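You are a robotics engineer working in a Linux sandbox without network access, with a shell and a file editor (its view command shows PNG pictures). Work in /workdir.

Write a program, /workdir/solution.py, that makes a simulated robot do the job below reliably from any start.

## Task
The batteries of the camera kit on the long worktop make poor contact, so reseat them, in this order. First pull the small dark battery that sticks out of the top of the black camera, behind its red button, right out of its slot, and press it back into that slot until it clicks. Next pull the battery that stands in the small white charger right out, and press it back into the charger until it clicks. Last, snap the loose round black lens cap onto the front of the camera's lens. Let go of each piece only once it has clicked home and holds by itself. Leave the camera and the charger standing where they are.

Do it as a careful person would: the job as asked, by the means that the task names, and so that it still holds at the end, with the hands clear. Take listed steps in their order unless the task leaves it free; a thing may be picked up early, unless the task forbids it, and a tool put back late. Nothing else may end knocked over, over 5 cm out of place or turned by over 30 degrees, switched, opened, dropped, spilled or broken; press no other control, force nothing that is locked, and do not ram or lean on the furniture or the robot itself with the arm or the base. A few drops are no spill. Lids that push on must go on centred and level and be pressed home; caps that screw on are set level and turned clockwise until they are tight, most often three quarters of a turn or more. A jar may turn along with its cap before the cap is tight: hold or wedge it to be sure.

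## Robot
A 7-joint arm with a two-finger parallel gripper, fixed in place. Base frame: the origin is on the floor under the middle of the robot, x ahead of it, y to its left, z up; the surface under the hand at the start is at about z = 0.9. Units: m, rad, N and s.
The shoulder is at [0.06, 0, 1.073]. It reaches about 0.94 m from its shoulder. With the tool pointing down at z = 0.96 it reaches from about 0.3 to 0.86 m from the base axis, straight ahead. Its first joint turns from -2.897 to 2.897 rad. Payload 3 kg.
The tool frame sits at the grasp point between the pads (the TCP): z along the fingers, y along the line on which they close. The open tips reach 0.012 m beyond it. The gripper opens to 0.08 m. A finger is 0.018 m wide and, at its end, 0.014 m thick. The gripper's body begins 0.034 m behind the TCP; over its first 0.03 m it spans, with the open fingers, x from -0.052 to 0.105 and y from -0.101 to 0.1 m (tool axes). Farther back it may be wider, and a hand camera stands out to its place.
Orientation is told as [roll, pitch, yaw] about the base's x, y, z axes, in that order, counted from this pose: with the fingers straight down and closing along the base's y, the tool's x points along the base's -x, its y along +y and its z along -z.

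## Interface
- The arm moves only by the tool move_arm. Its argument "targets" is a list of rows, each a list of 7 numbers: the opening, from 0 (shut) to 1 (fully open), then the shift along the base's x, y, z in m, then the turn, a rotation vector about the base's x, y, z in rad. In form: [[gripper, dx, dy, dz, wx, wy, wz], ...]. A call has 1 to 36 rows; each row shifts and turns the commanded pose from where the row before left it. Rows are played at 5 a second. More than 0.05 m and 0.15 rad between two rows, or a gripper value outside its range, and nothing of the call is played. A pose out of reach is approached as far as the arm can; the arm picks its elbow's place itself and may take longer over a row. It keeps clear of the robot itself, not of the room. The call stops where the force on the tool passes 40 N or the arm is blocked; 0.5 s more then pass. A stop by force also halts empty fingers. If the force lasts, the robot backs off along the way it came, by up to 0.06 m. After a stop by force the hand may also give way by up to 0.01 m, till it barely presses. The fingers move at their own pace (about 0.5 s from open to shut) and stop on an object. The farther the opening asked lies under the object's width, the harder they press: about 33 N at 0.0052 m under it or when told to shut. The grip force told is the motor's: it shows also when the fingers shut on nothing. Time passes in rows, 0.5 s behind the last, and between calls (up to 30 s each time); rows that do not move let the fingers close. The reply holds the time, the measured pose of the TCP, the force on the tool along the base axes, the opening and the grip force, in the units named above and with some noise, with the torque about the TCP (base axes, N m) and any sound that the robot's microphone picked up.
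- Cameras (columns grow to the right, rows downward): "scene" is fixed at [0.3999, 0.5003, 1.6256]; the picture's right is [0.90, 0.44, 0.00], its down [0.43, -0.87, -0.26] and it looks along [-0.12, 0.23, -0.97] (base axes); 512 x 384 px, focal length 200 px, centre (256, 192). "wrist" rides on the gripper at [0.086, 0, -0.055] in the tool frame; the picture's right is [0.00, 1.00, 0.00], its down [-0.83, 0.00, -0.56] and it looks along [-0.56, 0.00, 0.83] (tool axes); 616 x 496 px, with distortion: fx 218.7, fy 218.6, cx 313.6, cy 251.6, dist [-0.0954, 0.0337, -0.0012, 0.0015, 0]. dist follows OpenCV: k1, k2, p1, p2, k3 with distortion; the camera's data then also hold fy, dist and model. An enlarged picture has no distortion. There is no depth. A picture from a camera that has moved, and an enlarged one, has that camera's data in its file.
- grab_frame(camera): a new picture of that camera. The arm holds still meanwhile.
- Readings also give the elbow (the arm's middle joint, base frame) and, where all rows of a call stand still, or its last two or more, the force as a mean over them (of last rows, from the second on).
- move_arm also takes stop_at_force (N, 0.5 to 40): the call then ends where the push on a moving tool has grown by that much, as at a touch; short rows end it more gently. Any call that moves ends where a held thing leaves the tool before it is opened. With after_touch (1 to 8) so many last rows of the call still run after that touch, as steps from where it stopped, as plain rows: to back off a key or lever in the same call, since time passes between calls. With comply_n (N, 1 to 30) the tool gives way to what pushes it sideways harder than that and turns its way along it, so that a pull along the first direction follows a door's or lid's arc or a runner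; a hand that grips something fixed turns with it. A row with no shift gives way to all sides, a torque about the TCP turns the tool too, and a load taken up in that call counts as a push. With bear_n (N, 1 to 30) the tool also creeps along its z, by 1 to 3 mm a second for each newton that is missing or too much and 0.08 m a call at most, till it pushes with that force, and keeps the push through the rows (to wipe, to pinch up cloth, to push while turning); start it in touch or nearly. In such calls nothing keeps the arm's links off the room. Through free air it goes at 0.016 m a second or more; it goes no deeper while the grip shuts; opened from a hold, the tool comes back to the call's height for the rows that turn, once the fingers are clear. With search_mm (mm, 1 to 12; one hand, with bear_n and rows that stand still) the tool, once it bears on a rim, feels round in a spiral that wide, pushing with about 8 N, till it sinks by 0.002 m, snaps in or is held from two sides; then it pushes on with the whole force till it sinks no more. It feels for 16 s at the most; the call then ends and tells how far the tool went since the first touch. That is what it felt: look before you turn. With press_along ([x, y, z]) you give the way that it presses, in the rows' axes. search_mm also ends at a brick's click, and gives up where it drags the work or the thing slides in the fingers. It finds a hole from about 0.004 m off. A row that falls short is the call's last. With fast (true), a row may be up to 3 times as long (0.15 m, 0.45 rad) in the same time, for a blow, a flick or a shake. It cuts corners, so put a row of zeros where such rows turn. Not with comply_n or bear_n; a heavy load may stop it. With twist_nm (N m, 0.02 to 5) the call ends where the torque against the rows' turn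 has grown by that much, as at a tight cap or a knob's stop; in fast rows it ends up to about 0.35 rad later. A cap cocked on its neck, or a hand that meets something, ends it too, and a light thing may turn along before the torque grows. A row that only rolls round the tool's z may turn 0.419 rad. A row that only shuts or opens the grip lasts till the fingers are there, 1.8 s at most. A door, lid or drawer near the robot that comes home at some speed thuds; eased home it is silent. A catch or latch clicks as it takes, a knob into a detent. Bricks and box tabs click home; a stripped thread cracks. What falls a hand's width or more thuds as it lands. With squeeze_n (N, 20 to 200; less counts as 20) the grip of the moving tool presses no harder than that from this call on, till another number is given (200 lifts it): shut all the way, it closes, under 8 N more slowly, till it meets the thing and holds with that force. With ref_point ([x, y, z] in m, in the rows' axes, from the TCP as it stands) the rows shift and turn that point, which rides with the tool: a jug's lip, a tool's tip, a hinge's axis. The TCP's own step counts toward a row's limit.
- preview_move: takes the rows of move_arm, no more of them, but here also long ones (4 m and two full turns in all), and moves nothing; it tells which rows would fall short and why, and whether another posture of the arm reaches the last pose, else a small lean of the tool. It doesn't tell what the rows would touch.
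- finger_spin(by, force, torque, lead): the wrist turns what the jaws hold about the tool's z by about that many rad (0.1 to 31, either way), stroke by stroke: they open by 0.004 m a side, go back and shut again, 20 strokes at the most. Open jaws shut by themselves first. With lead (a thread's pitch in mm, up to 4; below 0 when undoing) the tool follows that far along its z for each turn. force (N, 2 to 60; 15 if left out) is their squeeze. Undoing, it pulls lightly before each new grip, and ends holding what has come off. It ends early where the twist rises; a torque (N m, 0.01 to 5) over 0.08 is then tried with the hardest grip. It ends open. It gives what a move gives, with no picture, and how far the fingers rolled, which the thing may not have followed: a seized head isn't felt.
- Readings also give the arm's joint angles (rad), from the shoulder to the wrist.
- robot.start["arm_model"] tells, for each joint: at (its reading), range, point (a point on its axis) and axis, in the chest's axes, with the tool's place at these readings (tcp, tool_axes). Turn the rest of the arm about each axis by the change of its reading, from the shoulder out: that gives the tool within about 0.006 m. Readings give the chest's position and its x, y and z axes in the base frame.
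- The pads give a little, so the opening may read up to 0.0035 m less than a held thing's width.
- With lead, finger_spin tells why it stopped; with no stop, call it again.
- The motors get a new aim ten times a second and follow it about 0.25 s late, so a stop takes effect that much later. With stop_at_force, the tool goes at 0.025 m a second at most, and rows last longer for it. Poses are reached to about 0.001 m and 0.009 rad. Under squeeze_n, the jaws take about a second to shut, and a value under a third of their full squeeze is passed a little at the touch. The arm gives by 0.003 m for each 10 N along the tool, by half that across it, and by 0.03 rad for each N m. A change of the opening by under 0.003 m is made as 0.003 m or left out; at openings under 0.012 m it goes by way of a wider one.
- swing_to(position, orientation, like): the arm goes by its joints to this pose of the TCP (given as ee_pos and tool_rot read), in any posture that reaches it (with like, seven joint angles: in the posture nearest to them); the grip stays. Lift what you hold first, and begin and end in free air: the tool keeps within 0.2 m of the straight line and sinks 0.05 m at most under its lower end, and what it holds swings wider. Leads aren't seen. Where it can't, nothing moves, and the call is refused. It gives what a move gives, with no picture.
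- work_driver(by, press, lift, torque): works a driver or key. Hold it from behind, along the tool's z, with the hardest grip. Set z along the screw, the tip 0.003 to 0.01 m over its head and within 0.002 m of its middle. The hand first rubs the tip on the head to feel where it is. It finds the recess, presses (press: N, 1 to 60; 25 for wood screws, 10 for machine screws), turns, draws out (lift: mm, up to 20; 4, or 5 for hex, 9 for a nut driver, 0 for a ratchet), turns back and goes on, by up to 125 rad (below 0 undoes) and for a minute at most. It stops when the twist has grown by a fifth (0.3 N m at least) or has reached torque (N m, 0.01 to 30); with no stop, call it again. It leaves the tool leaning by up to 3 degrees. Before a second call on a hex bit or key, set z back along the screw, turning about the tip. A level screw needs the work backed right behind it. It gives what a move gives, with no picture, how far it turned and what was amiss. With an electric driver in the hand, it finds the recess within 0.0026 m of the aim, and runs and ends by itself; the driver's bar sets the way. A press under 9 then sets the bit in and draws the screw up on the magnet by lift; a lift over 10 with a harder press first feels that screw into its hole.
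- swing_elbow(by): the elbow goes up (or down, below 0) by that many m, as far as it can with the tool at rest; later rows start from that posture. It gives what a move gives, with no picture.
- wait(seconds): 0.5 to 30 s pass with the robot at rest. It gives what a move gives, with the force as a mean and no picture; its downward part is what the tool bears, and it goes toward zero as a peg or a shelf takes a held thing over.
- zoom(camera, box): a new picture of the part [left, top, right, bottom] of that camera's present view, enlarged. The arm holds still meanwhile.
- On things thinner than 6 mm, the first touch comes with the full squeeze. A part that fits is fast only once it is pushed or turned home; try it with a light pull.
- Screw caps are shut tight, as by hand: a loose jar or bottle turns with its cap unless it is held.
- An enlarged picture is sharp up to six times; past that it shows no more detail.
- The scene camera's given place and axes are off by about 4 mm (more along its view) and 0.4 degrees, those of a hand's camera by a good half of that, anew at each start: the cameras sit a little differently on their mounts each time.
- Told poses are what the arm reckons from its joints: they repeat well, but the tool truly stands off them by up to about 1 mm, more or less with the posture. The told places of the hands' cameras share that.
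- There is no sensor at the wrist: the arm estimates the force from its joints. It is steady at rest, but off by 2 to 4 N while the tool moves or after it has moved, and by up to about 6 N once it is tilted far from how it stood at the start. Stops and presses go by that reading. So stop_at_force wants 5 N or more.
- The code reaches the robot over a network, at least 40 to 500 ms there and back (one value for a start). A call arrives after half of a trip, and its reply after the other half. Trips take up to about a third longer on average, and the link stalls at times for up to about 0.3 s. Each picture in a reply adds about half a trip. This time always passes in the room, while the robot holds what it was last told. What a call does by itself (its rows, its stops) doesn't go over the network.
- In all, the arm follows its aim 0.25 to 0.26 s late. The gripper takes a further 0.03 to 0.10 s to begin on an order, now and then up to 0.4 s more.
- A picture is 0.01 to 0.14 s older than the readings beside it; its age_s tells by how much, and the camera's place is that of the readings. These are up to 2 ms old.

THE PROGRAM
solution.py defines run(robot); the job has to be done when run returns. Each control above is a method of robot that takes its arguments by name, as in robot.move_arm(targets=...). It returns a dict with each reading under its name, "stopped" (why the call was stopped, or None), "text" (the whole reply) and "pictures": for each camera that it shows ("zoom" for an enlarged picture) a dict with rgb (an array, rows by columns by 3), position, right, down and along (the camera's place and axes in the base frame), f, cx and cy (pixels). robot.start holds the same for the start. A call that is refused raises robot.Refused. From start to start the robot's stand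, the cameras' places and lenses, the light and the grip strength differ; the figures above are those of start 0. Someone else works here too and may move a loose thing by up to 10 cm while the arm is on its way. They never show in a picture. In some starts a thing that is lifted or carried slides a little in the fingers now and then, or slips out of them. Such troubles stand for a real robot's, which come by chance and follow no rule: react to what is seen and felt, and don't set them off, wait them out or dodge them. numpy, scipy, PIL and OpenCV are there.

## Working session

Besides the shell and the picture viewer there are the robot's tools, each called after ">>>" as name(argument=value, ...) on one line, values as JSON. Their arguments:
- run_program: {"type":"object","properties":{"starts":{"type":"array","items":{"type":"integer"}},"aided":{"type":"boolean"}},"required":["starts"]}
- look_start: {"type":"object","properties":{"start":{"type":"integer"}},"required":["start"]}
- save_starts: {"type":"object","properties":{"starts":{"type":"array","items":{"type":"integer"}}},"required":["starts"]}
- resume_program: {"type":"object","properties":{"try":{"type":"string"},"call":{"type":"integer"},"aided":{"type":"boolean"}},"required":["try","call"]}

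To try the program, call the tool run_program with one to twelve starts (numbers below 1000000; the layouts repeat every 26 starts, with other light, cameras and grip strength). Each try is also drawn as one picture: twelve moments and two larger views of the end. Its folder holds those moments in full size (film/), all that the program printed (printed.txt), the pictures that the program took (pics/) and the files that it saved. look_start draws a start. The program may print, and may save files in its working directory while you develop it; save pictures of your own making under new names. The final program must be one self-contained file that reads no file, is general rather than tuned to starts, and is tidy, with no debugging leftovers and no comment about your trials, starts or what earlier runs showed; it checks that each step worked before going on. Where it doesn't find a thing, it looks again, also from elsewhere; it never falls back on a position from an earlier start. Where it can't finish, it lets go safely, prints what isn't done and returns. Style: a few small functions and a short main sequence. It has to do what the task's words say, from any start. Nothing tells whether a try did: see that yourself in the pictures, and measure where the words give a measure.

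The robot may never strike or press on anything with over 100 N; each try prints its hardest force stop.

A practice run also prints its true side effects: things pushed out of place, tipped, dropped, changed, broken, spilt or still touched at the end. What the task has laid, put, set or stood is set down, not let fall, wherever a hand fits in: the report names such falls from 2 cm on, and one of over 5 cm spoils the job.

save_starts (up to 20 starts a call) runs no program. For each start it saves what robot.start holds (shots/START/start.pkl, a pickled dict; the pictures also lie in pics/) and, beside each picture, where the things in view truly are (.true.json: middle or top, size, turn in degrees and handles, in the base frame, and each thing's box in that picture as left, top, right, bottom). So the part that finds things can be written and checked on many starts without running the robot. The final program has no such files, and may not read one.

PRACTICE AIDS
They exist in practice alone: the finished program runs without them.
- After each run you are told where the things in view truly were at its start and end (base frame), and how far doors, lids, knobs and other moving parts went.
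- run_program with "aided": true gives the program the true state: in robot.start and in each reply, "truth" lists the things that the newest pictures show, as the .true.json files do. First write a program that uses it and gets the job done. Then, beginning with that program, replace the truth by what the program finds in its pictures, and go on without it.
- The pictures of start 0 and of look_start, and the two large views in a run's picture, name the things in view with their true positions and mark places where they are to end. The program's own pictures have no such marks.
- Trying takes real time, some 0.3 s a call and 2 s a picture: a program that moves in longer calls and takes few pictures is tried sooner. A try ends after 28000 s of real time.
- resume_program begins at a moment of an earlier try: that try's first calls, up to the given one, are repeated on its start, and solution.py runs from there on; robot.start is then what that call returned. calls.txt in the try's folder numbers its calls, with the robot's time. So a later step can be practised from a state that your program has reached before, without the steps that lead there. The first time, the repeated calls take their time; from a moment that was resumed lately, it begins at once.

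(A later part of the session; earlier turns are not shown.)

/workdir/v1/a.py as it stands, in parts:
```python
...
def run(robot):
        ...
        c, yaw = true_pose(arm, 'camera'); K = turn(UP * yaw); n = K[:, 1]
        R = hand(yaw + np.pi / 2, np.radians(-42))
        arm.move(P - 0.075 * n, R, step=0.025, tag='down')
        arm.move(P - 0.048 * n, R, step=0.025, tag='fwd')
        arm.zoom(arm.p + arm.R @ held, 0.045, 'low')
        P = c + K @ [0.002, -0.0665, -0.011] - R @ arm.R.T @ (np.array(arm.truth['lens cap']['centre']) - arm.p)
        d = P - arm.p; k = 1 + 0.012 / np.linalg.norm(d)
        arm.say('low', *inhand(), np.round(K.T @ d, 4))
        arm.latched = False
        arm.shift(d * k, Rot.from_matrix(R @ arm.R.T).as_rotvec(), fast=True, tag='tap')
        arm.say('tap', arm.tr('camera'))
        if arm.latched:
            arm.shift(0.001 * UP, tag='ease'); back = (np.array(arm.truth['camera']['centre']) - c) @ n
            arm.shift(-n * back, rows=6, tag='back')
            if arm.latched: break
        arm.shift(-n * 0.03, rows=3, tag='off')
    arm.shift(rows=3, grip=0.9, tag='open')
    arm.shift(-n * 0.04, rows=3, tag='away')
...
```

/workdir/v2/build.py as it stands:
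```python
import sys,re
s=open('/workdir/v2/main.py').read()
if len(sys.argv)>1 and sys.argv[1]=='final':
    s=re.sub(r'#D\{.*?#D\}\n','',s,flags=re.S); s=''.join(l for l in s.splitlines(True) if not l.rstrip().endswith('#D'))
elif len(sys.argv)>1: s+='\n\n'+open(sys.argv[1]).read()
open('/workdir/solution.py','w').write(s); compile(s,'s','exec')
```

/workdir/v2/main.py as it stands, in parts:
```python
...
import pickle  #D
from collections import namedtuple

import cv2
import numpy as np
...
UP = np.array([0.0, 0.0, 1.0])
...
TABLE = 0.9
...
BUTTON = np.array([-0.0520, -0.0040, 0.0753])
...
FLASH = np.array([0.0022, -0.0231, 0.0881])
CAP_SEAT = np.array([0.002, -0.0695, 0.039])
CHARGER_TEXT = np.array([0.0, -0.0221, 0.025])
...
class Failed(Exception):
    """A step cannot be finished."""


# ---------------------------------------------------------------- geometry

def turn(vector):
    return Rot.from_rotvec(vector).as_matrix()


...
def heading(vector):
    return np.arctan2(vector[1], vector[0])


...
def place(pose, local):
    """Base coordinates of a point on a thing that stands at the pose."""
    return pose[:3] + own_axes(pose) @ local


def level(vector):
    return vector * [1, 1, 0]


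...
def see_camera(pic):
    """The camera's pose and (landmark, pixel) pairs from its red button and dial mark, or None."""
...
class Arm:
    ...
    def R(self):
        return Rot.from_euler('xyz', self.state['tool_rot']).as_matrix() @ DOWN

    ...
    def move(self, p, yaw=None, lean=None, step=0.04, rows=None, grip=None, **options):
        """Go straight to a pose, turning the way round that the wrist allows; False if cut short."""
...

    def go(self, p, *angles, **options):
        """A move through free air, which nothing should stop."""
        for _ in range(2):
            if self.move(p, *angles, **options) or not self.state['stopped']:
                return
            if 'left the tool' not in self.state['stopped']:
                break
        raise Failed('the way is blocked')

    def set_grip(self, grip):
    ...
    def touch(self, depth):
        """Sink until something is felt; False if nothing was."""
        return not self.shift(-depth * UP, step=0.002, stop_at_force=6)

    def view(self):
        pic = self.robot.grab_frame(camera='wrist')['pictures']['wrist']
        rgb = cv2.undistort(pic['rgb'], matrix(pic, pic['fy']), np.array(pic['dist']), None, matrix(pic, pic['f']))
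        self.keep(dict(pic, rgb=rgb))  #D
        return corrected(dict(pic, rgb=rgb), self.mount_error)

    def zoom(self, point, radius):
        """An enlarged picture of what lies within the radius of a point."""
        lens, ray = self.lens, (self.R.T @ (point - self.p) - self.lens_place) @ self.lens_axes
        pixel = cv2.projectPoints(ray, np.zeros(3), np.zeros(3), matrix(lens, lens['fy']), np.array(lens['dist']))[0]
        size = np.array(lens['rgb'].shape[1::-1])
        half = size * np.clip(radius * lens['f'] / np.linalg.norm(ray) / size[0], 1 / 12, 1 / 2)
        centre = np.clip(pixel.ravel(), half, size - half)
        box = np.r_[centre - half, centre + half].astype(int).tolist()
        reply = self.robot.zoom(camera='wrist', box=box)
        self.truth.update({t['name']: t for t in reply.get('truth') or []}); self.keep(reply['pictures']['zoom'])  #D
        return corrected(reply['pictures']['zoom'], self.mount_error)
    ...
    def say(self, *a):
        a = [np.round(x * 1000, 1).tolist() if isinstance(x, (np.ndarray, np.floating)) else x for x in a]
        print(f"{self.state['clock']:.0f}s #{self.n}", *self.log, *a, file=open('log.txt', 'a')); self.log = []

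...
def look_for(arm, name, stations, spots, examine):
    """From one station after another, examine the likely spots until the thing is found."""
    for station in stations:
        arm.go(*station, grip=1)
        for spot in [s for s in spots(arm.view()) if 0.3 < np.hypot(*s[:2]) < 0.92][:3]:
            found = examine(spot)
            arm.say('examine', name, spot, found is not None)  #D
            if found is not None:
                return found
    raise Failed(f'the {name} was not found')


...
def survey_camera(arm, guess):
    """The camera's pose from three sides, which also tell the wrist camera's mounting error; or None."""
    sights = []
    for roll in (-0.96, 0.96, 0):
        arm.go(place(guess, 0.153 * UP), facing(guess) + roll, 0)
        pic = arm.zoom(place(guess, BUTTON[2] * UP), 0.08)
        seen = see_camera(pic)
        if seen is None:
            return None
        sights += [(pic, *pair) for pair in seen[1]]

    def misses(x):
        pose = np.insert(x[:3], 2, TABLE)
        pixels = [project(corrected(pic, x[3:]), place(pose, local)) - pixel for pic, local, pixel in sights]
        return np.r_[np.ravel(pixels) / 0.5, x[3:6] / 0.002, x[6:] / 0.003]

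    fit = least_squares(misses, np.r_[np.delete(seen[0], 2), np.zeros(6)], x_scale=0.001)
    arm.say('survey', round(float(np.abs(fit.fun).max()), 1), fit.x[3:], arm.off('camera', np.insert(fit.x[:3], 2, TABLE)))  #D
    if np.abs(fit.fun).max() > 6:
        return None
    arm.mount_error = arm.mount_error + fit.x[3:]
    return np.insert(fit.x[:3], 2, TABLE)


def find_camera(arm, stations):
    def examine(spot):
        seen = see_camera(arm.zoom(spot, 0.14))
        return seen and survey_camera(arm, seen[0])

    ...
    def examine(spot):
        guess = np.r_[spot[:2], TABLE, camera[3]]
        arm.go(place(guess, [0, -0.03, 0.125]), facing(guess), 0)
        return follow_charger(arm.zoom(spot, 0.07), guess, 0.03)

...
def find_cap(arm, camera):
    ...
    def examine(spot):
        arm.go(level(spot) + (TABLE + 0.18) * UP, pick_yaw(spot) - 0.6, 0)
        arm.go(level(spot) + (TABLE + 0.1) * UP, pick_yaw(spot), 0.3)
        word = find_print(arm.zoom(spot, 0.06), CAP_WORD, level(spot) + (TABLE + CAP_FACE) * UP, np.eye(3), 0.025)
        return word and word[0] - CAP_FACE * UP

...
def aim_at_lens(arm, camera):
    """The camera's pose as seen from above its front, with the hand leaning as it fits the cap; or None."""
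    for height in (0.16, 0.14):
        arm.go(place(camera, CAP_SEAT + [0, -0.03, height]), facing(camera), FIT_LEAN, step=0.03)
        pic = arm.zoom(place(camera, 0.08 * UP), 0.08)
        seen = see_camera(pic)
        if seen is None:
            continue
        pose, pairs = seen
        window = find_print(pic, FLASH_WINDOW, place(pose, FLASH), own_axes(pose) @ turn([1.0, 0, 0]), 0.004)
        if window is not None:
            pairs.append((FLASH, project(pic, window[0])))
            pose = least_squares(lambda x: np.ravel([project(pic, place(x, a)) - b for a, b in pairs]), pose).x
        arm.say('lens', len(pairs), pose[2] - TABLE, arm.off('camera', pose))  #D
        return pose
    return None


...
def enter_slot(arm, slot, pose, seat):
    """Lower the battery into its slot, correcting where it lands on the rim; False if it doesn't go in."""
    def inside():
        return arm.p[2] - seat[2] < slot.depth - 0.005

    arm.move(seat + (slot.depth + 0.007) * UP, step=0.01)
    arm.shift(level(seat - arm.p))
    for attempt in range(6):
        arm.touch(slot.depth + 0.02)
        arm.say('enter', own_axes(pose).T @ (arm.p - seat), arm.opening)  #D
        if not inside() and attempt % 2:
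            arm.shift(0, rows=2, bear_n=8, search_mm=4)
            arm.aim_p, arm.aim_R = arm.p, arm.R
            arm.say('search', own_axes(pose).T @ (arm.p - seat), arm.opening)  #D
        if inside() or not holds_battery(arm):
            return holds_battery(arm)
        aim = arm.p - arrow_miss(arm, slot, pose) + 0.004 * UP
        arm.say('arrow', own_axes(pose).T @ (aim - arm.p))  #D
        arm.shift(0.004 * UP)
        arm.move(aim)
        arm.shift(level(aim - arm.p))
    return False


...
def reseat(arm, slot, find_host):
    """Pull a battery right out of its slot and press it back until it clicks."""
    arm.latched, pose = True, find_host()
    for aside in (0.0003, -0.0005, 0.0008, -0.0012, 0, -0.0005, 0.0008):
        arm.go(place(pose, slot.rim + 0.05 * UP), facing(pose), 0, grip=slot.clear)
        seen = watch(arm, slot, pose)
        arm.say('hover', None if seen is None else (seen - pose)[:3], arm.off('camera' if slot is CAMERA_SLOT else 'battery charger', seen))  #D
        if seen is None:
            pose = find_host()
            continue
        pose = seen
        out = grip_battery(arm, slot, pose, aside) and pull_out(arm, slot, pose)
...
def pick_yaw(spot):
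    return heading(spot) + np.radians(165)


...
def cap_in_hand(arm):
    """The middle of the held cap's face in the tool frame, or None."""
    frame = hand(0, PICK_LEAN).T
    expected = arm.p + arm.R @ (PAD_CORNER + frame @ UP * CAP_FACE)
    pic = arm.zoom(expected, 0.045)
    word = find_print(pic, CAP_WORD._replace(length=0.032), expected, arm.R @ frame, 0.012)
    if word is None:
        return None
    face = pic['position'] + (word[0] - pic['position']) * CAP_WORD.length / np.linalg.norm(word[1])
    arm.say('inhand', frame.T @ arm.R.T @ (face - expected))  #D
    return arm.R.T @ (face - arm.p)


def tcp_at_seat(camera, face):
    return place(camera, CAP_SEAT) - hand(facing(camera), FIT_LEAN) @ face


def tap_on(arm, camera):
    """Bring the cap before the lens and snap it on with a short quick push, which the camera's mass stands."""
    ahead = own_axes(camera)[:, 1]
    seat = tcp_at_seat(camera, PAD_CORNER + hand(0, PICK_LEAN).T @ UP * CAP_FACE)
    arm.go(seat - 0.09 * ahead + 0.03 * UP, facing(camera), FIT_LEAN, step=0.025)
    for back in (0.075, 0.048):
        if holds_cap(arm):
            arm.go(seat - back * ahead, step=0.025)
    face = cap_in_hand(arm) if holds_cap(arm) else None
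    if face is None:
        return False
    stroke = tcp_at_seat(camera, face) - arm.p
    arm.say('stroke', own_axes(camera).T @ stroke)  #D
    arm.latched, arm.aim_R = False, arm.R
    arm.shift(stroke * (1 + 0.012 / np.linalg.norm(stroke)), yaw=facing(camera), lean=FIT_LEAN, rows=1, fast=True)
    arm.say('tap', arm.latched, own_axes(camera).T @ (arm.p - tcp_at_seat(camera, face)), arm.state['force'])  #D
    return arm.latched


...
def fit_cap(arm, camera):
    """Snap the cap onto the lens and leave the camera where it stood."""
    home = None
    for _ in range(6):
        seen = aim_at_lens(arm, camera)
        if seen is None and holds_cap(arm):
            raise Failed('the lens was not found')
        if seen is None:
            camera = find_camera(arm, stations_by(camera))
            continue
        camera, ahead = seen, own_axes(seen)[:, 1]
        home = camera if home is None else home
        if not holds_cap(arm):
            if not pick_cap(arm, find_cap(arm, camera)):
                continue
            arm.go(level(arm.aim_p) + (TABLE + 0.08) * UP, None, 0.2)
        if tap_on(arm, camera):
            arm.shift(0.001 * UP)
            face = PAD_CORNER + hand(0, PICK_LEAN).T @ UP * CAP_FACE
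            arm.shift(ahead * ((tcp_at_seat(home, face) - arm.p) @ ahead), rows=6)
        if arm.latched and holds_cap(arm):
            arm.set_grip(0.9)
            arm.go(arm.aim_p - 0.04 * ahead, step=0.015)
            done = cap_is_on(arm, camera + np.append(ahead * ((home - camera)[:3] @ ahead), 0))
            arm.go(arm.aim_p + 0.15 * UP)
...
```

```bash
cd /workdir/v2; python - <<'E'
s=open('main.py').read()
def rep(a,b,n=1):
    global s
    assert s.count(a)>=1,a
    s=s.replace(a,b)
rep("from collections import namedtuple\n","from collections import namedtuple\nfrom contextlib import suppress\n")
rep('''    """A step cannot be finished."""
''','''    """A step cannot be finished."""


class OutOfReach(Failed):
    """The arm cannot get to a pose."""
''')
rep("CAP_SEAT = np.array([0.002, -0.0695, 0.039])","CAP_SEAT = np.array([0.0017, -0.0695, 0.0392])")
rep('''    def go(self, p, *angles, **options):
        """A move through free air, which nothing should stop."""
        for _ in range(2):
            if self.move(p, *angles, **options) or not self.state['stopped']:
                return
            if 'left the tool' not in self.state['stopped']:
                break
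        raise Failed('the way is blocked')
''','''    def go(self, p, *angles, **options):
        """A move through free air, which nothing should stop."""
        for _ in range(3):
            if self.move(p, *angles, **options):
                return
            if self.state['stopped'] and 'left the tool' not in self.state['stopped']:
                raise Failed('the way is blocked')
        raise OutOfReach('a pose is out of reach')
''')
rep("/ np.linalg.norm(ray) / size[0]","/ abs(ray[2]) / size[0]")
rep('''        arm.go(*station, grip=1)
        for spot in [s for s in spots(arm.view()) if 0.3 < np.hypot(*s[:2]) < 0.92][:3]:
            found = examine(spot)
            arm.say('examine', name, spot, found is not None)  #D
            if found is not None:
                return found
''','''        with suppress(OutOfReach):
            arm.go(*station, grip=1)
            for spot in [s for s in spots(arm.view()) if 0.3 < np.hypot(*s[:2]) < 0.92][:3]:
                found = examine(spot)
                arm.say('examine', name, spot, found is not None)  #D
                if found is not None:
                    return found
''')
rep('''        seen = see_camera(arm.zoom(spot, 0.14))
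''','''        arm.go(spot + turn(UP * heading(spot)) @ [-0.09, 0, 0.19], heading(spot), 0)
        seen = see_camera(arm.zoom(spot, 0.15))
''')
rep("pic = arm.zoom(place(guess, BUTTON[2] * UP), 0.08)","pic = arm.zoom(place(guess, BUTTON[2] * UP), 0.075)")
rep("pic = arm.zoom(place(camera, 0.08 * UP), 0.08)","pic = arm.zoom(place(camera, 0.08 * UP), 0.07)")
rep('''        arm.go(level(spot) + (TABLE + 0.18) * UP, pick_yaw(spot) - 0.6, 0)
        arm.go(level(spot) + (TABLE + 0.1) * UP, pick_yaw(spot), 0.3)
''','''        arm.go(level(spot) + (TABLE + 0.13) * UP, pick_yaw(spot), 0.3)
''')
rep("np.radians(165)","np.radians(130)")
rep("arm.move(seat + (slot.depth + 0.007) * UP, step=0.01)","arm.move(seat + (slot.depth + 0.012) * UP, step=0.01)")
rep("arm.touch(slot.depth + 0.02)","arm.touch(slot.depth + 0.022)")
rep("(0.0003, -0.0005, 0.0008, -0.0012, 0, -0.0005, 0.0008)","(-0.0003, -0.0008, 0.0005, -0.0014, 0, -0.0008, 0.001)")
rep("    return arm.R.T @ (face - arm.p)\n","    return arm.R.T @ (face - arm.p) * [1, 0, 1]\n")
rep('''    stroke = tcp_at_seat(camera, face) - arm.p
''','''    stroke = tcp_at_seat(camera, face) - (0.75 * arm.p + 0.25 * arm.aim_p)
''')
rep("    arm.latched, arm.aim_R = False, arm.R\n","    arm.latched = False\n")
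rep("for back in (0.075, 0.048):","for back in (0.08, 0.055):")
rep("arm.go(seat - 0.09 * ahead + 0.03 * UP","arm.go(seat - 0.095 * ahead + 0.03 * UP")
rep("    for _ in range(6):\n        seen = aim_at_lens","    for _ in range(8):\n        seen = aim_at_lens")
rep("            arm.go(level(arm.aim_p) + (TABLE + 0.08) * UP, None, 0.2)\n","            arm.go(level(arm.aim_p) + (TABLE + 0.07) * UP, None, 0.2)\n")
open('main.py','w').write(s)
E
python build.py
cat > summ.py <<'E'
import sys,glob,re
for d in sorted(glob.glob(f'/workdir/runs/{sys.argv[1]}_start*'),key=lambda s:int(s.split('start')[1])):
    out=[]
    for l in open(d+'/log.txt'):
        ev=[e for e in re.findall(r'\[([a-z_]+:[^\]]*)\]',l) if e not in('lever:pop','grip_battery:pop','press_home:snap','tap_on:snap')]
        out+=['<'+e[:60]+'>' for e in ev]
        l=re.sub(r'\[[a-z_]+:[^\]]*\] ?','',l).strip(); w=l.split(' ',2)[2]; k=w.split()[0]; v=[float(x) for x in re.findall(r'-?\d+\.?\d*',w)]
        short=w.replace(', ',' ')
        if k=='examine' and 'True' in w or k=='survey' and v[0]<3 or k=='released' and 'True' in w or k=='stroke': continue
        if k=='hover' and 'None' not in w and max(map(abs,v[:2]))<1: continue
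        if k=='seat' and abs(v[2])<0.7 or k=='lever' and 'False' in w and v[0]>-0.06: continue
        if k=='lifted' and 'None' not in w and 'False' in w and (v[0]**2+v[1]**2)**.5<2.2: continue
        if k=='out' and v[3]>0.026 or k=='press' and 'True' in w and v[1]<26 or k=='lens' and v[0]==3 and abs(v[1])<1: continue
        if k=='enter' and v[2]<2.5: out.append('in'); continue
        if k=='capgrip' and 0.056<v[3]<0.059: continue
        if k=='inhand' and abs(v[0])<2.6 and abs(v[2])<2: continue
        if k=='tap': out.append(('T' if 'True' in w else 'f')+f'({v[0]},{v[2]})'); continue
        if k=='on' and 'None' not in w and 'True' in w: continue
        out.append(short)
    print(d.split('start')[1],l.split()[0],'; '.join(out))
E
```

```text
(no output)
```

>>> run_program(starts=[19,20,26,27,28,29,30,31,32,33,34,35])

```text
start 19: the program ran to its end; ended at 147 s after 107 calls; force stops 0; side effects: none; picture: runs/052_start19/film.png
truly, at the start (base frame, m): camera middle [0.31, 0.726, 0.948], turned 0.0 degrees; battery charger middle [0.1, 0.776, 0.921], turned 0.0 degrees; lens focus ring middle [0.312, 0.682, 0.937], turned to 0.0 degrees (shut 0.0, open 90.0)
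truly, at the end (base frame, m): camera middle [0.31, 0.727, 0.948], turned 1.0 degrees; battery charger middle [0.1, 0.777, 0.921], turned 0.0 degrees; lens focus ring middle [0.312, 0.683, 0.937], turned to 0.3 degrees (shut 0.0, open 90.0); shutter button middle [0.258, 0.699, 0.973], slid to -0.0 (shut 0.0, open 0.002); lens cap middle [0.313, 0.661, 0.937], turned 1.0 degrees; camera power button middle [0.258, 0.722, 0.973], slid to -0.0 (shut 0.0, open 0.002); mode dial middle [0.353, 0.739, 0.978], turned to 0.0 degrees (shut 0.0, open 200.0); camera battery middle [0.26, 0.75, 0.963], turned 0.0 degrees; spare battery middle [0.1, 0.783, 0.948], turned 0.0 degrees; top drawer middle [0.368, 0.578, 0.769], slid to 0.0 (shut 0.0, open 0.475); teaspoon middle [0.58, 0.66, 0.907], turned 10.0 degrees; battery charger cord middle [0.118, 0.95, 0.935]
truly, parts that move: lens focus ring turns from 0 (shut) to 90 (open) degrees: 0 at the start, 0 to 0.7 on the way, 0.3 at the end; shutter button slides from 0 (shut) to 2 (open) mm: -0 at the start, -0 to -0 on the way, -0 at the end; mode dial turns from 0 (shut) to 200 (open) degrees: 0 at the start, 0 to 0 on the way, 0 at the end; top drawer slides from 0 (shut) to 475 (open) mm: 0 at the start, 0 to 0 on the way, 0 at the end; camera power button slides from 0 (shut) to 2 (open) mm: -0 at the start, -0 to -0 on the way, -0 at the end; second drawer slides from 0 (shut) to 475 (open) mm: 0 at the start, 0 to 0 on the way, 0 at the end; kettle lid turns from 0 (shut) to 82 (open) degrees: -0 at the start, -0 to -0 on the way, -0 at the end; kettle switch turns from 0 (shut) to 14 (open) degrees: 0 at the start, 0 to 0 on the way, 0 at the end

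start 20: the program ran to its end; ended at 132 s after 91 calls; force stops 0; side effects: none; picture: runs/052_start20/film.png
truly, at the start (base frame, m): camera middle [0.31, 0.676, 0.948], turned 0.0 degrees; battery charger middle [0.1, 0.726, 0.921], turned 0.0 degrees; lens focus ring middle [0.312, 0.632, 0.937], turned to 0.0 degrees (shut 0.0, open 90.0); tea towel middle [-0.202, 0.74, 0.903], its own corners [[-0.316, 0.573, 0.901], [-0.311, 0.575, 0.903], [-0.312, 0.582, 0.904], [-0.312, 0.586, 0.906]], 27% lying open; spare battery middle [0.1, 0.732, 0.947], turned 0.0 degrees
truly, at the end (base frame, m): camera middle [0.311, 0.679, 0.948], turned 1.0 degrees; battery charger middle [0.099, 0.727, 0.921], turned 0.0 degrees; lens focus ring middle [0.314, 0.635, 0.937], turned to 0.3 degrees (shut 0.0, open 90.0); shutter button middle [0.259, 0.651, 0.973], slid to -0.0 (shut 0.0, open 0.002); lens cap middle [0.314, 0.613, 0.937], turned 1.0 degrees; camera power button middle [0.259, 0.674, 0.973], slid to -0.0 (shut 0.0, open 0.002); mode dial middle [0.355, 0.691, 0.978], turned to 0.0 degrees (shut 0.0, open 200.0); camera battery middle [0.262, 0.702, 0.963], turned 1.0 degrees; spare battery middle [0.099, 0.733, 0.948], turned 0.0 degrees; teaspoon middle [0.58, 0.61, 0.907], turned 10.0 degrees; battery charger cord middle [0.118, 0.9, 0.935]
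truly, parts that move: lens focus ring turns from 0 (shut) to 90 (open) degrees: 0 at the start, 0 to 0.5 on the way, 0.3 at the end; shutter button slides from 0 (shut) to 2 (open) mm: -0 at the start, -0 to -0 on the way, -0 at the end; camera power button slides from 0 (shut) to 2 (open) mm: -0 at the start, -0 to -0 on the way, -0 at the end; mode dial turns from 0 (shut) to 200 (open) degrees: 0 at the start, 0 to 0 on the way, 0 at the end; kettle lid turns from 0 (shut) to 82 (open) degrees: -0 at the start, -0 to -0 on the way, -0 at the end; kettle switch turns from 0 (shut) to 14 (open) degrees: 0 at the start, 0 to 0 on the way, 0 at the end

start 26: the program ran to its end; ended at 145 s after 118 calls; force stops 0; side effects: none; picture: runs/052_start26/film.png
truly, at the start (base frame, m): camera middle [0.36, 0.626, 0.948], turned 0.0 degrees; battery charger middle [0.15, 0.676, 0.921], turned 0.0 degrees; lens focus ring middle [0.362, 0.582, 0.937], turned to 0.0 degrees (shut 0.0, open 90.0); shutter button middle [0.308, 0.599, 0.973], slid to -0.0 (shut 0.0, open 0.002); camera power button middle [0.308, 0.622, 0.973], slid to -0.0 (shut 0.0, open 0.002); camera battery middle [0.311, 0.649, 0.962], turned 0.0 degrees; mode dial middle [0.404, 0.637, 0.978], turned to 0.0 degrees (shut 0.0, open 200.0); spare battery middle [0.15, 0.682, 0.947], turned 0.0 degrees; lens cap middle [0.55, 0.45, 0.905], turned 0.0 degrees; jar of chickpeas middle [0.264, 0.899, 1.342], turned 17.0 degrees; top drawer middle [0.418, 0.478, 0.769], slid to 0.0 (shut 0.0, open 0.475)
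truly, at the end (base frame, m): camera middle [0.361, 0.632, 0.948], turned 4.0 degrees; battery charger middle [0.15, 0.676, 0.921], turned 0.0 degrees; lens focus ring middle [0.366, 0.589, 0.937], turned to 0.5 degrees (shut 0.0, open 90.0); shutter button middle [0.311, 0.602, 0.973], slid to -0.0 (shut 0.0, open 0.002); lens cap middle [0.367, 0.567, 0.937], turned 4.0 degrees; camera power button middle [0.309, 0.625, 0.973], slid to -0.0 (shut 0.0, open 0.002); mode dial middle [0.404, 0.646, 0.978], turned to 0.0 degrees (shut 0.0, open 200.0); camera battery middle [0.311, 0.653, 0.963], turned 4.0 degrees; spare battery middle [0.15, 0.682, 0.948], turned 0.0 degrees; top drawer middle [0.418, 0.478, 0.769], slid to 0.0 (shut 0.0, open 0.475); teaspoon middle [0.63, 0.56, 0.907], turned 10.0 degrees; battery charger cord middle [0.169, 0.85, 0.935]
truly, parts that move: lens focus ring turns from 0 (shut) to 90 (open) degrees: 0 at the start, 0 to 0.8 on the way, 0.5 at the end; shutter button slides from 0 (shut) to 2 (open) mm: -0 at the start, -0 to -0 on the way, -0 at the end; camera power button slides from 0 (shut) to 2 (open) mm: -0 at the start, -0 to -0 on the way, -0 at the end; mode dial turns from 0 (shut) to 200 (open) degrees: 0 at the start, 0 to 0 on the way, 0 at the end; top drawer slides from 0 (shut) to 475 (open) mm: 0 at the start, 0 to 0 on the way, 0 at the end; second drawer slides from 0 (shut) to 475 (open) mm: 0 at the start, 0 to 0 on the way, 0 at the end; kettle lid turns from 0 (shut) to 82 (open) degrees: -0 at the start, -0 to -0 on the way, -0 at the end

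start 27: the program ran to its end; ended at 145 s after 107 calls; force stops 0; side effects: none; picture: runs/052_start27/film.png
truly, at the start (base frame, m): camera middle [0.676, -0.36, 0.948], turned -90.0 degrees; battery charger middle [0.726, -0.15, 0.921], turned -90.0 degrees; lens focus ring middle [0.632, -0.362, 0.937], turned to 0.0 degrees (shut 0.0, open 90.0); shutter button middle [0.649, -0.308, 0.973], slid to -0.0 (shut 0.0, open 0.002); spare battery middle [0.732, -0.15, 0.947], turned -90.0 degrees; camera battery middle [0.699, -0.311, 0.962], turned -90.0 degrees
truly, at the end (base frame, m): camera middle [0.681, -0.364, 0.948], turned -88.0 degrees; battery charger middle [0.726, -0.151, 0.921], turned -90.0 degrees; lens focus ring middle [0.637, -0.367, 0.937], turned to 0.5 degrees (shut 0.0, open 90.0); shutter button middle [0.653, -0.312, 0.973], slid to -0.0 (shut 0.0, open 0.002); lens cap middle [0.616, -0.368, 0.937], turned -88.0 degrees; camera power button middle [0.676, -0.312, 0.973], slid to -0.0 (shut 0.0, open 0.002); mode dial middle [0.694, -0.407, 0.978], turned to 0.0 degrees (shut 0.0, open 200.0); camera battery middle [0.704, -0.314, 0.963], turned -88.0 degrees; spare battery middle [0.732, -0.151, 0.948], turned -90.0 degrees; top drawer middle [0.528, -0.418, 0.769], slid to 0.0 (shut 0.0, open 0.475); teaspoon middle [0.61, -0.63, 0.907], turned -80.0 degrees; battery charger cord middle [0.899, -0.169, 0.935]
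truly, parts that move: lens focus ring turns from 0 (shut) to 90 (open) degrees: 0 at the start, 0 to 0.5 on the way, 0.5 at the end; shutter button slides from 0 (shut) to 2 (open) mm: -0 at the start, -0 to -0 on the way, -0 at the end; mode dial turns from 0 (shut) to 200 (open) degrees: 0 at the start, 0 to 0 on the way, 0 at the end; top drawer slides from 0 (shut) to 475 (open) mm: 0 at the start, 0 to 0 on the way, 0 at the end; camera power button slides from 0 (shut) to 2 (open) mm: -0 at the start, -0 to -0 on the way, -0 at the end; second drawer slides from 0 (shut) to 475 (open) mm: 0 at the start, 0 to 0 on the way, 0 at the end; kettle lid turns from 0 (shut) to 82 (open) degrees: -0 at the start, -0 to -0 on the way, -0 at the end; kettle switch turns from 0 (shut) to 14 (open) degrees: 0 at the start, 0 to 0 on the way, 0 at the end

start 28: the program ran to its end; ended at 146 s after 112 calls; force stops 0; side effects: none; picture: runs/052_start28/film.png
truly, at the start (base frame, m): camera middle [0.31, 0.726, 0.948], turned 0.0 degrees; battery charger middle [0.1, 0.776, 0.921], turned 0.0 degrees; lens focus ring middle [0.312, 0.682, 0.937], turned to 0.0 degrees (shut 0.0, open 90.0)
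truly, at the end (base frame, m): camera middle [0.311, 0.73, 0.948], turned 7.0 degrees; battery charger middle [0.099, 0.776, 0.921], turned 0.0 degrees; lens focus ring middle [0.318, 0.687, 0.937], turned to 2.1 degrees (shut 0.0, open 90.0); shutter button middle [0.263, 0.697, 0.973], slid to -0.0 (shut 0.0, open 0.002); lens cap middle [0.321, 0.665, 0.937], turned 7.0 degrees; camera power button middle [0.26, 0.72, 0.973], slid to -0.0 (shut 0.0, open 0.002); mode dial middle [0.354, 0.746, 0.978], turned to 0.0 degrees (shut 0.0, open 200.0); camera battery middle [0.26, 0.748, 0.963], turned 6.0 degrees; spare battery middle [0.099, 0.783, 0.948], turned 0.0 degrees; teaspoon middle [0.58, 0.66, 0.907], turned 10.0 degrees; battery charger cord middle [0.118, 0.95, 0.935]
truly, parts that move: lens focus ring turns from 0 (shut) to 90 (open) degrees: 0 at the start, 0 to 2.1 on the way, 2.1 at the end; mode dial turns from 0 (shut) to 200 (open) degrees: 0 at the start, 0 to 0 on the way, 0 at the end; top drawer slides from 0 (shut) to 475 (open) mm: 0 at the start, 0 to 0 on the way, 0 at the end; shutter button slides from 0 (shut) to 2 (open) mm: -0 at the start, -0 to -0 on the way, -0 at the end; camera power button slides from 0 (shut) to 2 (open) mm: -0 at the start, -0 to -0 on the way, -0 at the end; second drawer slides from 0 (shut) to 475 (open) mm: 0 at the start, 0 to 0 on the way, 0 at the end; kettle lid turns from 0 (shut) to 82 (open) degrees: -0 at the start, -0 to -0 on the way, -0 at the end; kettle switch turns from 0 (shut) to 14 (open) degrees: 0 at the start, 0 to 0 on the way, 0 at the end

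start 29: the program ran to its end; ended at 143 s after 99 calls; force stops 0; side effects: none; picture: runs/052_start29/film.png
truly, at the start (base frame, m): camera middle [0.31, 0.676, 0.948], turned 0.0 degrees; battery charger middle [0.1, 0.726, 0.921], turned 0.0 degrees; lens focus ring middle [0.312, 0.632, 0.937], turned to 0.0 degrees (shut 0.0, open 90.0); shutter button middle [0.258, 0.649, 0.973], slid to -0.0 (shut 0.0, open 0.002); spare battery middle [0.1, 0.732, 0.947], turned 0.0 degrees; camera battery middle [0.261, 0.699, 0.962], turned 0.0 degrees
truly, at the end (base frame, m): camera middle [0.308, 0.684, 0.948], turned 3.0 degrees; battery charger middle [0.1, 0.726, 0.921], turned 0.0 degrees; lens focus ring middle [0.312, 0.64, 0.937], turned to 0.9 degrees (shut 0.0, open 90.0); shutter button middle [0.257, 0.655, 0.973], slid to -0.0 (shut 0.0, open 0.002); lens cap middle [0.313, 0.618, 0.937], turned 3.0 degrees; camera power button middle [0.256, 0.678, 0.973], slid to -0.0 (shut 0.0, open 0.002); mode dial middle [0.351, 0.697, 0.978], turned to 0.0 degrees (shut 0.0, open 200.0); camera battery middle [0.258, 0.706, 0.963], turned 3.0 degrees; spare battery middle [0.1, 0.732, 0.948], turned 0.0 degrees; top drawer middle [0.368, 0.528, 0.769], slid to 0.0 (shut 0.0, open 0.475); teaspoon middle [0.58, 0.61, 0.907], turned 10.0 degrees; battery charger cord middle [0.119, 0.9, 0.935]
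truly, parts that move: lens focus ring turns from 0 (shut) to 90 (open) degrees: 0 at the start, 0 to 1 on the way, 0.9 at the end; shutter button slides from 0 (shut) to 2 (open) mm: -0 at the start, -0 to -0 on the way, -0 at the end; top drawer slides from 0 (shut) to 475 (open) mm: 0 at the start, 0 to 0 on the way, 0 at the end; camera power button slides from 0 (shut) to 2 (open) mm: -0 at the start, -0 to -0 on the way, -0 at the end; mode dial turns from 0 (shut) to 200 (open) degrees: 0 at the start, 0 to 0 on the way, 0 at the end; second drawer slides from 0 (shut) to 475 (open) mm: 0 at the start, 0 to 0 on the way, 0 at the end; kettle lid turns from 0 (shut) to 82 (open) degrees: -0 at the start, -0 to -0 on the way, -0 at the end; kettle switch turns from 0 (shut) to 14 (open) degrees: 0 at the start, 0 to 0 on the way, 0 at the end

start 30: the program ran to its end; ended at 144 s after 91 calls; force stops 0; side effects: none; picture: runs/052_start30/film.png
truly, at the start (base frame, m): camera middle [0.36, 0.626, 0.948], turned 0.0 degrees; battery charger middle [0.15, 0.676, 0.921], turned 0.0 degrees; lens focus ring middle [0.362, 0.582, 0.937], turned to 0.0 degrees (shut 0.0, open 90.0); lens cap middle [0.55, 0.45, 0.905], turned 0.0 degrees; shutter button middle [0.308, 0.599, 0.973], slid to -0.0 (shut 0.0, open 0.002); camera power button middle [0.308, 0.622, 0.973], slid to -0.0 (shut 0.0, open 0.002); mode dial middle [0.404, 0.637, 0.978], turned to 0.0 degrees (shut 0.0, open 200.0)
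truly, at the end (base frame, m): camera middle [0.361, 0.629, 0.948], turned 1.0 degrees; battery charger middle [0.15, 0.676, 0.921], turned 0.0 degrees; lens focus ring middle [0.363, 0.585, 0.937], turned to 0.7 degrees (shut 0.0, open 90.0); shutter button middle [0.309, 0.601, 0.973], slid to -0.0 (shut 0.0, open 0.002); lens cap middle [0.364, 0.563, 0.937], turned 1.0 degrees; camera power button middle [0.309, 0.624, 0.973], slid to -0.0 (shut 0.0, open 0.002); mode dial middle [0.405, 0.641, 0.978], turned to 0.0 degrees (shut 0.0, open 200.0); camera battery middle [0.311, 0.652, 0.963], turned 1.0 degrees; spare battery middle [0.15, 0.682, 0.948], turned 0.0 degrees; top drawer middle [0.418, 0.478, 0.769], slid to 0.0 (shut 0.0, open 0.475); teaspoon middle [0.63, 0.56, 0.907], turned 10.0 degrees; battery charger cord middle [0.169, 0.85, 0.935]
truly, parts that move: lens focus ring turns from 0 (shut) to 90 (open) degrees: 0 at the start, 0 to 0.7 on the way, 0.7 at the end; shutter button slides from 0 (shut) to 2 (open) mm: -0 at the start, -0 to -0 on the way, -0 at the end; camera power button slides from 0 (shut) to 2 (open) mm: -0 at the start, -0 to -0 on the way, -0 at the end; mode dial turns from 0 (shut) to 200 (open) degrees: 0 at the start, 0 to 0 on the way, 0 at the end; top drawer slides from 0 (shut) to 475 (open) mm: 0 at the start, 0 to 0 on the way, 0 at the end; second drawer slides from 0 (shut) to 475 (open) mm: 0 at the start, 0 to 0 on the way, 0 at the end; kettle lid turns from 0 (shut) to 82 (open) degrees: -0 at the start, -0 to -0 on the way, -0 at the end; kettle switch turns from 0 (shut) to 14 (open) degrees: 0 at the start, 0 to 0 on the way, 0 at the end

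start 31: the program ran to its end; ended at 132 s after 108 calls; force stops 0; side effects: none; picture: runs/052_start31/film.png
truly, at the start (base frame, m): camera middle [0.676, -0.36, 0.948], turned -90.0 degrees; battery charger middle [0.726, -0.15, 0.921], turned -90.0 degrees; lens focus ring middle [0.632, -0.362, 0.937], turned to 0.0 degrees (shut 0.0, open 90.0)
truly, at the end (base frame, m): camera middle [0.678, -0.363, 0.948], turned -90.0 degrees; battery charger middle [0.726, -0.149, 0.921], turned -90.0 degrees; lens focus ring middle [0.634, -0.365, 0.937], turned to 0.4 degrees (shut 0.0, open 90.0); shutter button middle [0.65, -0.311, 0.973], slid to -0.0 (shut 0.0, open 0.002); lens cap middle [0.612, -0.365, 0.937], turned -90.0 degrees; camera power button middle [0.673, -0.311, 0.973], slid to -0.0 (shut 0.0, open 0.002); mode dial middle [0.689, -0.407, 0.978], turned to 0.0 degrees (shut 0.0, open 200.0); camera battery middle [0.701, -0.314, 0.963], turned -90.0 degrees; spare battery middle [0.732, -0.149, 0.948], turned -90.0 degrees; top drawer middle [0.528, -0.418, 0.769], slid to 0.0 (shut 0.0, open 0.475); teaspoon middle [0.61, -0.63, 0.907], turned -80.0 degrees; battery charger cord middle [0.899, -0.168, 0.935]
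truly, parts that move: lens focus ring turns from 0 (shut) to 90 (open) degrees: 0 at the start, 0 to 0.4 on the way, 0.4 at the end; mode dial turns from 0 (shut) to 200 (open) degrees: 0 at the start, 0 to 0 on the way, 0 at the end; top drawer slides from 0 (shut) to 475 (open) mm: 0 at the start, 0 to 0 on the way, 0 at the end; shutter button slides from 0 (shut) to 2 (open) mm: -0 at the start, -0 to -0 on the way, -0 at the end; camera power button slides from 0 (shut) to 2 (open) mm: -0 at the start, -0 to -0 on the way, -0 at the end; second drawer slides from 0 (shut) to 475 (open) mm: 0 at the start, 0 to 0 on the way, 0 at the end; kettle lid turns from 0 (shut) to 82 (open) degrees: -0 at the start, -0 to -0 on the way, -0 at the end; kettle switch turns from 0 (shut) to 14 (open) degrees: 0 at the start, 0 to 0 on the way, 0 at the end

start 32: the program ran to its end; ended at 32 s after 18 calls; force stops 0; side effects: none; picture: runs/052_start32/film.png
truly, at the start (base frame, m): camera middle [0.31, 0.726, 0.948], turned 0.0 degrees; battery charger middle [0.1, 0.776, 0.921], turned 0.0 degrees; lens focus ring middle [0.312, 0.682, 0.937], turned to 0.0 degrees (shut 0.0, open 90.0)
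truly, at the end (base frame, m): camera middle [0.31, 0.726, 0.948], turned 0.0 degrees; battery charger middle [0.1, 0.776, 0.921], turned 0.0 degrees; lens focus ring middle [0.312, 0.682, 0.937], turned to 0.0 degrees (shut 0.0, open 90.0)
truly, parts that move: lens focus ring turns from 0 (shut) to 90 (open) degrees: 0 at the start, 0 to 0 on the way, 0 at the end; shutter button slides from 0 (shut) to 2 (open) mm: -0 at the start, -0 to -0 on the way, -0 at the end
Stopped: the camera was not found. Not done: reseat the camera battery, reseat the charger battery, fit the lens cap.

start 33: the program ran to its end; ended at 32 s after 27 calls; force stops 0; side effects: none; picture: runs/052_start33/film.png
truly, at the start (base frame, m): camera middle [0.31, 0.676, 0.948], turned 0.0 degrees; battery charger middle [0.1, 0.726, 0.921], turned 0.0 degrees; lens focus ring middle [0.312, 0.632, 0.937], turned to 0.0 degrees (shut 0.0, open 90.0)
truly, at the end (base frame, m): camera middle [0.31, 0.676, 0.948], turned 0.0 degrees; battery charger middle [0.1, 0.726, 0.921], turned 0.0 degrees; lens focus ring middle [0.312, 0.632, 0.937], turned to 0.0 degrees (shut 0.0, open 90.0)
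truly, parts that move: lens focus ring turns from 0 (shut) to 90 (open) degrees: 0 at the start, 0 to 0 on the way, 0 at the end
Stopped: the camera was not found. Not done: reseat the camera battery, reseat the charger battery, fit the lens cap.

start 34: the program ran to its end; ended at 129 s after 102 calls; force stops 0; side effects: none; picture: runs/052_start34/film.png
truly, at the start (base frame, m): camera middle [0.36, 0.626, 0.948], turned 0.0 degrees; battery charger middle [0.15, 0.676, 0.921], turned 0.0 degrees; lens focus ring middle [0.362, 0.582, 0.937], turned to 0.0 degrees (shut 0.0, open 90.0); spare battery middle [0.15, 0.682, 0.947], turned 0.0 degrees; camera battery middle [0.311, 0.649, 0.962], turned 0.0 degrees
truly, at the end (base frame, m): camera middle [0.361, 0.632, 0.948], turned 2.0 degrees; battery charger middle [0.149, 0.676, 0.921], turned 0.0 degrees; lens focus ring middle [0.365, 0.588, 0.937], turned to 0.8 degrees (shut 0.0, open 90.0); shutter button middle [0.31, 0.603, 0.973], slid to -0.0 (shut 0.0, open 0.002); lens cap middle [0.365, 0.566, 0.937], turned 2.0 degrees; camera power button middle [0.309, 0.626, 0.973], slid to -0.0 (shut 0.0, open 0.002); mode dial middle [0.404, 0.645, 0.978], turned to 0.0 degrees (shut 0.0, open 200.0); camera battery middle [0.311, 0.654, 0.963], turned 3.0 degrees; spare battery middle [0.149, 0.682, 0.948], turned 0.0 degrees; top drawer middle [0.418, 0.478, 0.769], slid to 0.0 (shut 0.0, open 0.475); teaspoon middle [0.63, 0.56, 0.907], turned 10.0 degrees; battery charger cord middle [0.168, 0.85, 0.935]
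truly, parts that move: lens focus ring turns from 0 (shut) to 90 (open) degrees: 0 at the start, 0 to 0.8 on the way, 0.8 at the end; top drawer slides from 0 (shut) to 475 (open) mm: 0 at the start, 0 to 0 on the way, 0 at the end; shutter button slides from 0 (shut) to 2 (open) mm: -0 at the start, -0 to -0 on the way, -0 at the end; camera power button slides from 0 (shut) to 2 (open) mm: -0 at the start, -0 to -0 on the way, -0 at the end; mode dial turns from 0 (shut) to 200 (open) degrees: 0 at the start, 0 to 0 on the way, 0 at the end; second drawer slides from 0 (shut) to 475 (open) mm: 0 at the start, 0 to 0 on the way, 0 at the end; kettle lid turns from 0 (shut) to 82 (open) degrees: -0 at the start, -0 to -0 on the way, -0 at the end; kettle switch turns from 0 (shut) to 14 (open) degrees: 0 at the start, 0 to 0 on the way, 0 at the end

start 35: the program ran to its end; ended at 160 s after 113 calls; force stops 0; side effects: none; picture: runs/052_start35/film.png
truly, at the start (base frame, m): camera middle [0.676, -0.36, 0.948], turned -90.0 degrees; battery charger middle [0.726, -0.15, 0.921], turned -90.0 degrees; lens focus ring middle [0.632, -0.362, 0.937], turned to 0.0 degrees (shut 0.0, open 90.0); spare battery middle [0.732, -0.15, 0.947], turned -90.0 degrees; shutter button middle [0.649, -0.308, 0.973], slid to -0.0 (shut 0.0, open 0.002); camera battery middle [0.699, -0.311, 0.962], turned -90.0 degrees
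truly, at the end (base frame, m): camera middle [0.678, -0.362, 0.948], turned -91.0 degrees; battery charger middle [0.726, -0.15, 0.921], turned -90.0 degrees; lens focus ring middle [0.634, -0.364, 0.937], turned to 0.2 degrees (shut 0.0, open 90.0); shutter button middle [0.651, -0.31, 0.973], slid to -0.0 (shut 0.0, open 0.002); lens cap middle [0.612, -0.363, 0.937], turned 89.0 degrees; camera power button middle [0.674, -0.31, 0.973], slid to -0.0 (shut 0.0, open 0.002); mode dial middle [0.688, -0.406, 0.978], turned to 0.0 degrees (shut 0.0, open 200.0); camera battery middle [0.702, -0.314, 0.963], turned -91.0 degrees; spare battery middle [0.732, -0.151, 0.948], turned -90.0 degrees; teaspoon middle [0.61, -0.63, 0.907], turned -80.0 degrees; battery charger cord middle [0.9, -0.169, 0.935]
truly, parts that move: lens focus ring turns from 0 (shut) to 90 (open) degrees: 0 at the start, 0 to 0.6 on the way, 0.2 at the end; shutter button slides from 0 (shut) to 2 (open) mm: -0 at the start, -0 to -0 on the way, -0 at the end; mode dial turns from 0 (shut) to 200 (open) degrees: 0 at the start, 0 to 0 on the way, 0 at the end; camera power button slides from 0 (shut) to 2 (open) mm: -0 at the start, -0 to -0 on the way, -0 at the end; kettle lid turns from 0 (shut) to 82 (open) degrees: -0 at the start, -0 to -0 on the way, -0 at the end
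```

```bash
cd /workdir/v2; python summ.py 052
```

```text
19 147s <pull_out:stopped in row 5: the held thing left the tool; the>; out [-0.3 -0.3 51.2] 0.0; hover [-0.2 1.1 0.0]; seat [0.0 -0.0 0.9] F 3.8; in; seat [0.2 -0.1 0.7] F 2.7; in; T(0.5,-0.6); DONE
20 132s survey 3.1 [-0.8 -1.7 -6.2 -1.7 -0.1 0.1]; in; in; T(0.4,-0.8); DONE
26 145s seat [-0.9 -0.7 0.8] F 0.0; enter [0.4 0.8 4.7] 0.0289; in; T(0.6,-0.8); <fit_cap:pop>; T(0.6,0.5); <fit_cap:pop>; f(-0.9,1.3); inhand [-1.0 -0.8 -5.9]; T(-0.0,-0.2); DONE
27 145s seat [-0.8 -0.3 1.5] F 0.1; lever -0.13 True; lifted [9.0 0.0 0.0] True 0.029; hover [-1.8 -2.0 0.0]; in; in; inhand [2.1 -1.3 -2.5]; T(-0.5,-0.4); DONE
28 146s in; <release:pop>; released False; <press_top:snap>; top True; in; f(-0.0,0.1); f(0.3,0.3); T(0.2,-0.7); DONE
29 143s seat [-1.0 -0.1 0.8] F 1.8; in; seat [-0.3 -0.1 0.9] F 2.4; enter [0.4 0.1 6.9] 0.0294; inhand [-0.5 -0.4 -2.0]; f(-0.4,0.3); inhand [-0.7 -0.9 -5.0]; T(0.5,1.4); DONE
30 144s in; in; T(0.7,-1.1); DONE
31 132s survey 4.7 [0.2 0.5 -0.1 0.5 5.0 3.6]; seat [0.0 0.2 1.1] F 3.8; lever -0.11 False; lifted [-2.7 -1.1 0.0] False 0.0291; hover [-1.6 -2.1 0.0]; in; in; T(-0.3,-0.9); DONE
32 26s FAILED the camera was not found
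33 28s <examine:out of reach, approached as far as the arm can: ro>; <examine:out of reach, approached as far as the arm can: ro>; <examine:out of reach, approached as far as the arm can: ro>; <look_for:out of reach, approached as far as the arm can: ro>; <look_for:out of reach, approached as far as the arm can: ro>; <look_for:out of reach, approached as far as the arm can: ro>; <look_for:out of reach, approached as far as the arm can: ro>; <look_for:out of reach, approached as far as the arm can: ro>; <look_for:out of reach, approached as far as the arm can: ro>; <look_for:out of reach, approached as far as the arm can: ro>; <look_for:out of reach, approached as far as the arm can: ro>; <look_for:out of reach, approached as far as the arm can: ro>; <examine:out of reach, approached as far as the arm can: ro>; <examine:out of reach, approached as far as the arm can: ro>; <examine:out of reach, approached as far as the arm can: ro>; FAILED the camera was not found
34 128s in; lever -0.08 False; in; T(0.9,-0.6); <fit_cap:pop>; inhand [-0.1 -0.4 -3.5]; T(0.0,-0.7); DONE
35 160s seat [-0.3 0.0 2.6] F -0.2; hover [0.0 -1.0 0.0]; seat [-0.5 -0.2 0.7] F 2.2; enter [-0.0 0.7 9.1] 0.0288; seat [-0.5 -0.1 0.7] F 0.7; in; <tap_on:stopped in row 3: the held thing left the tool; the c>; T(-1.1,-0.4); DONE
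```

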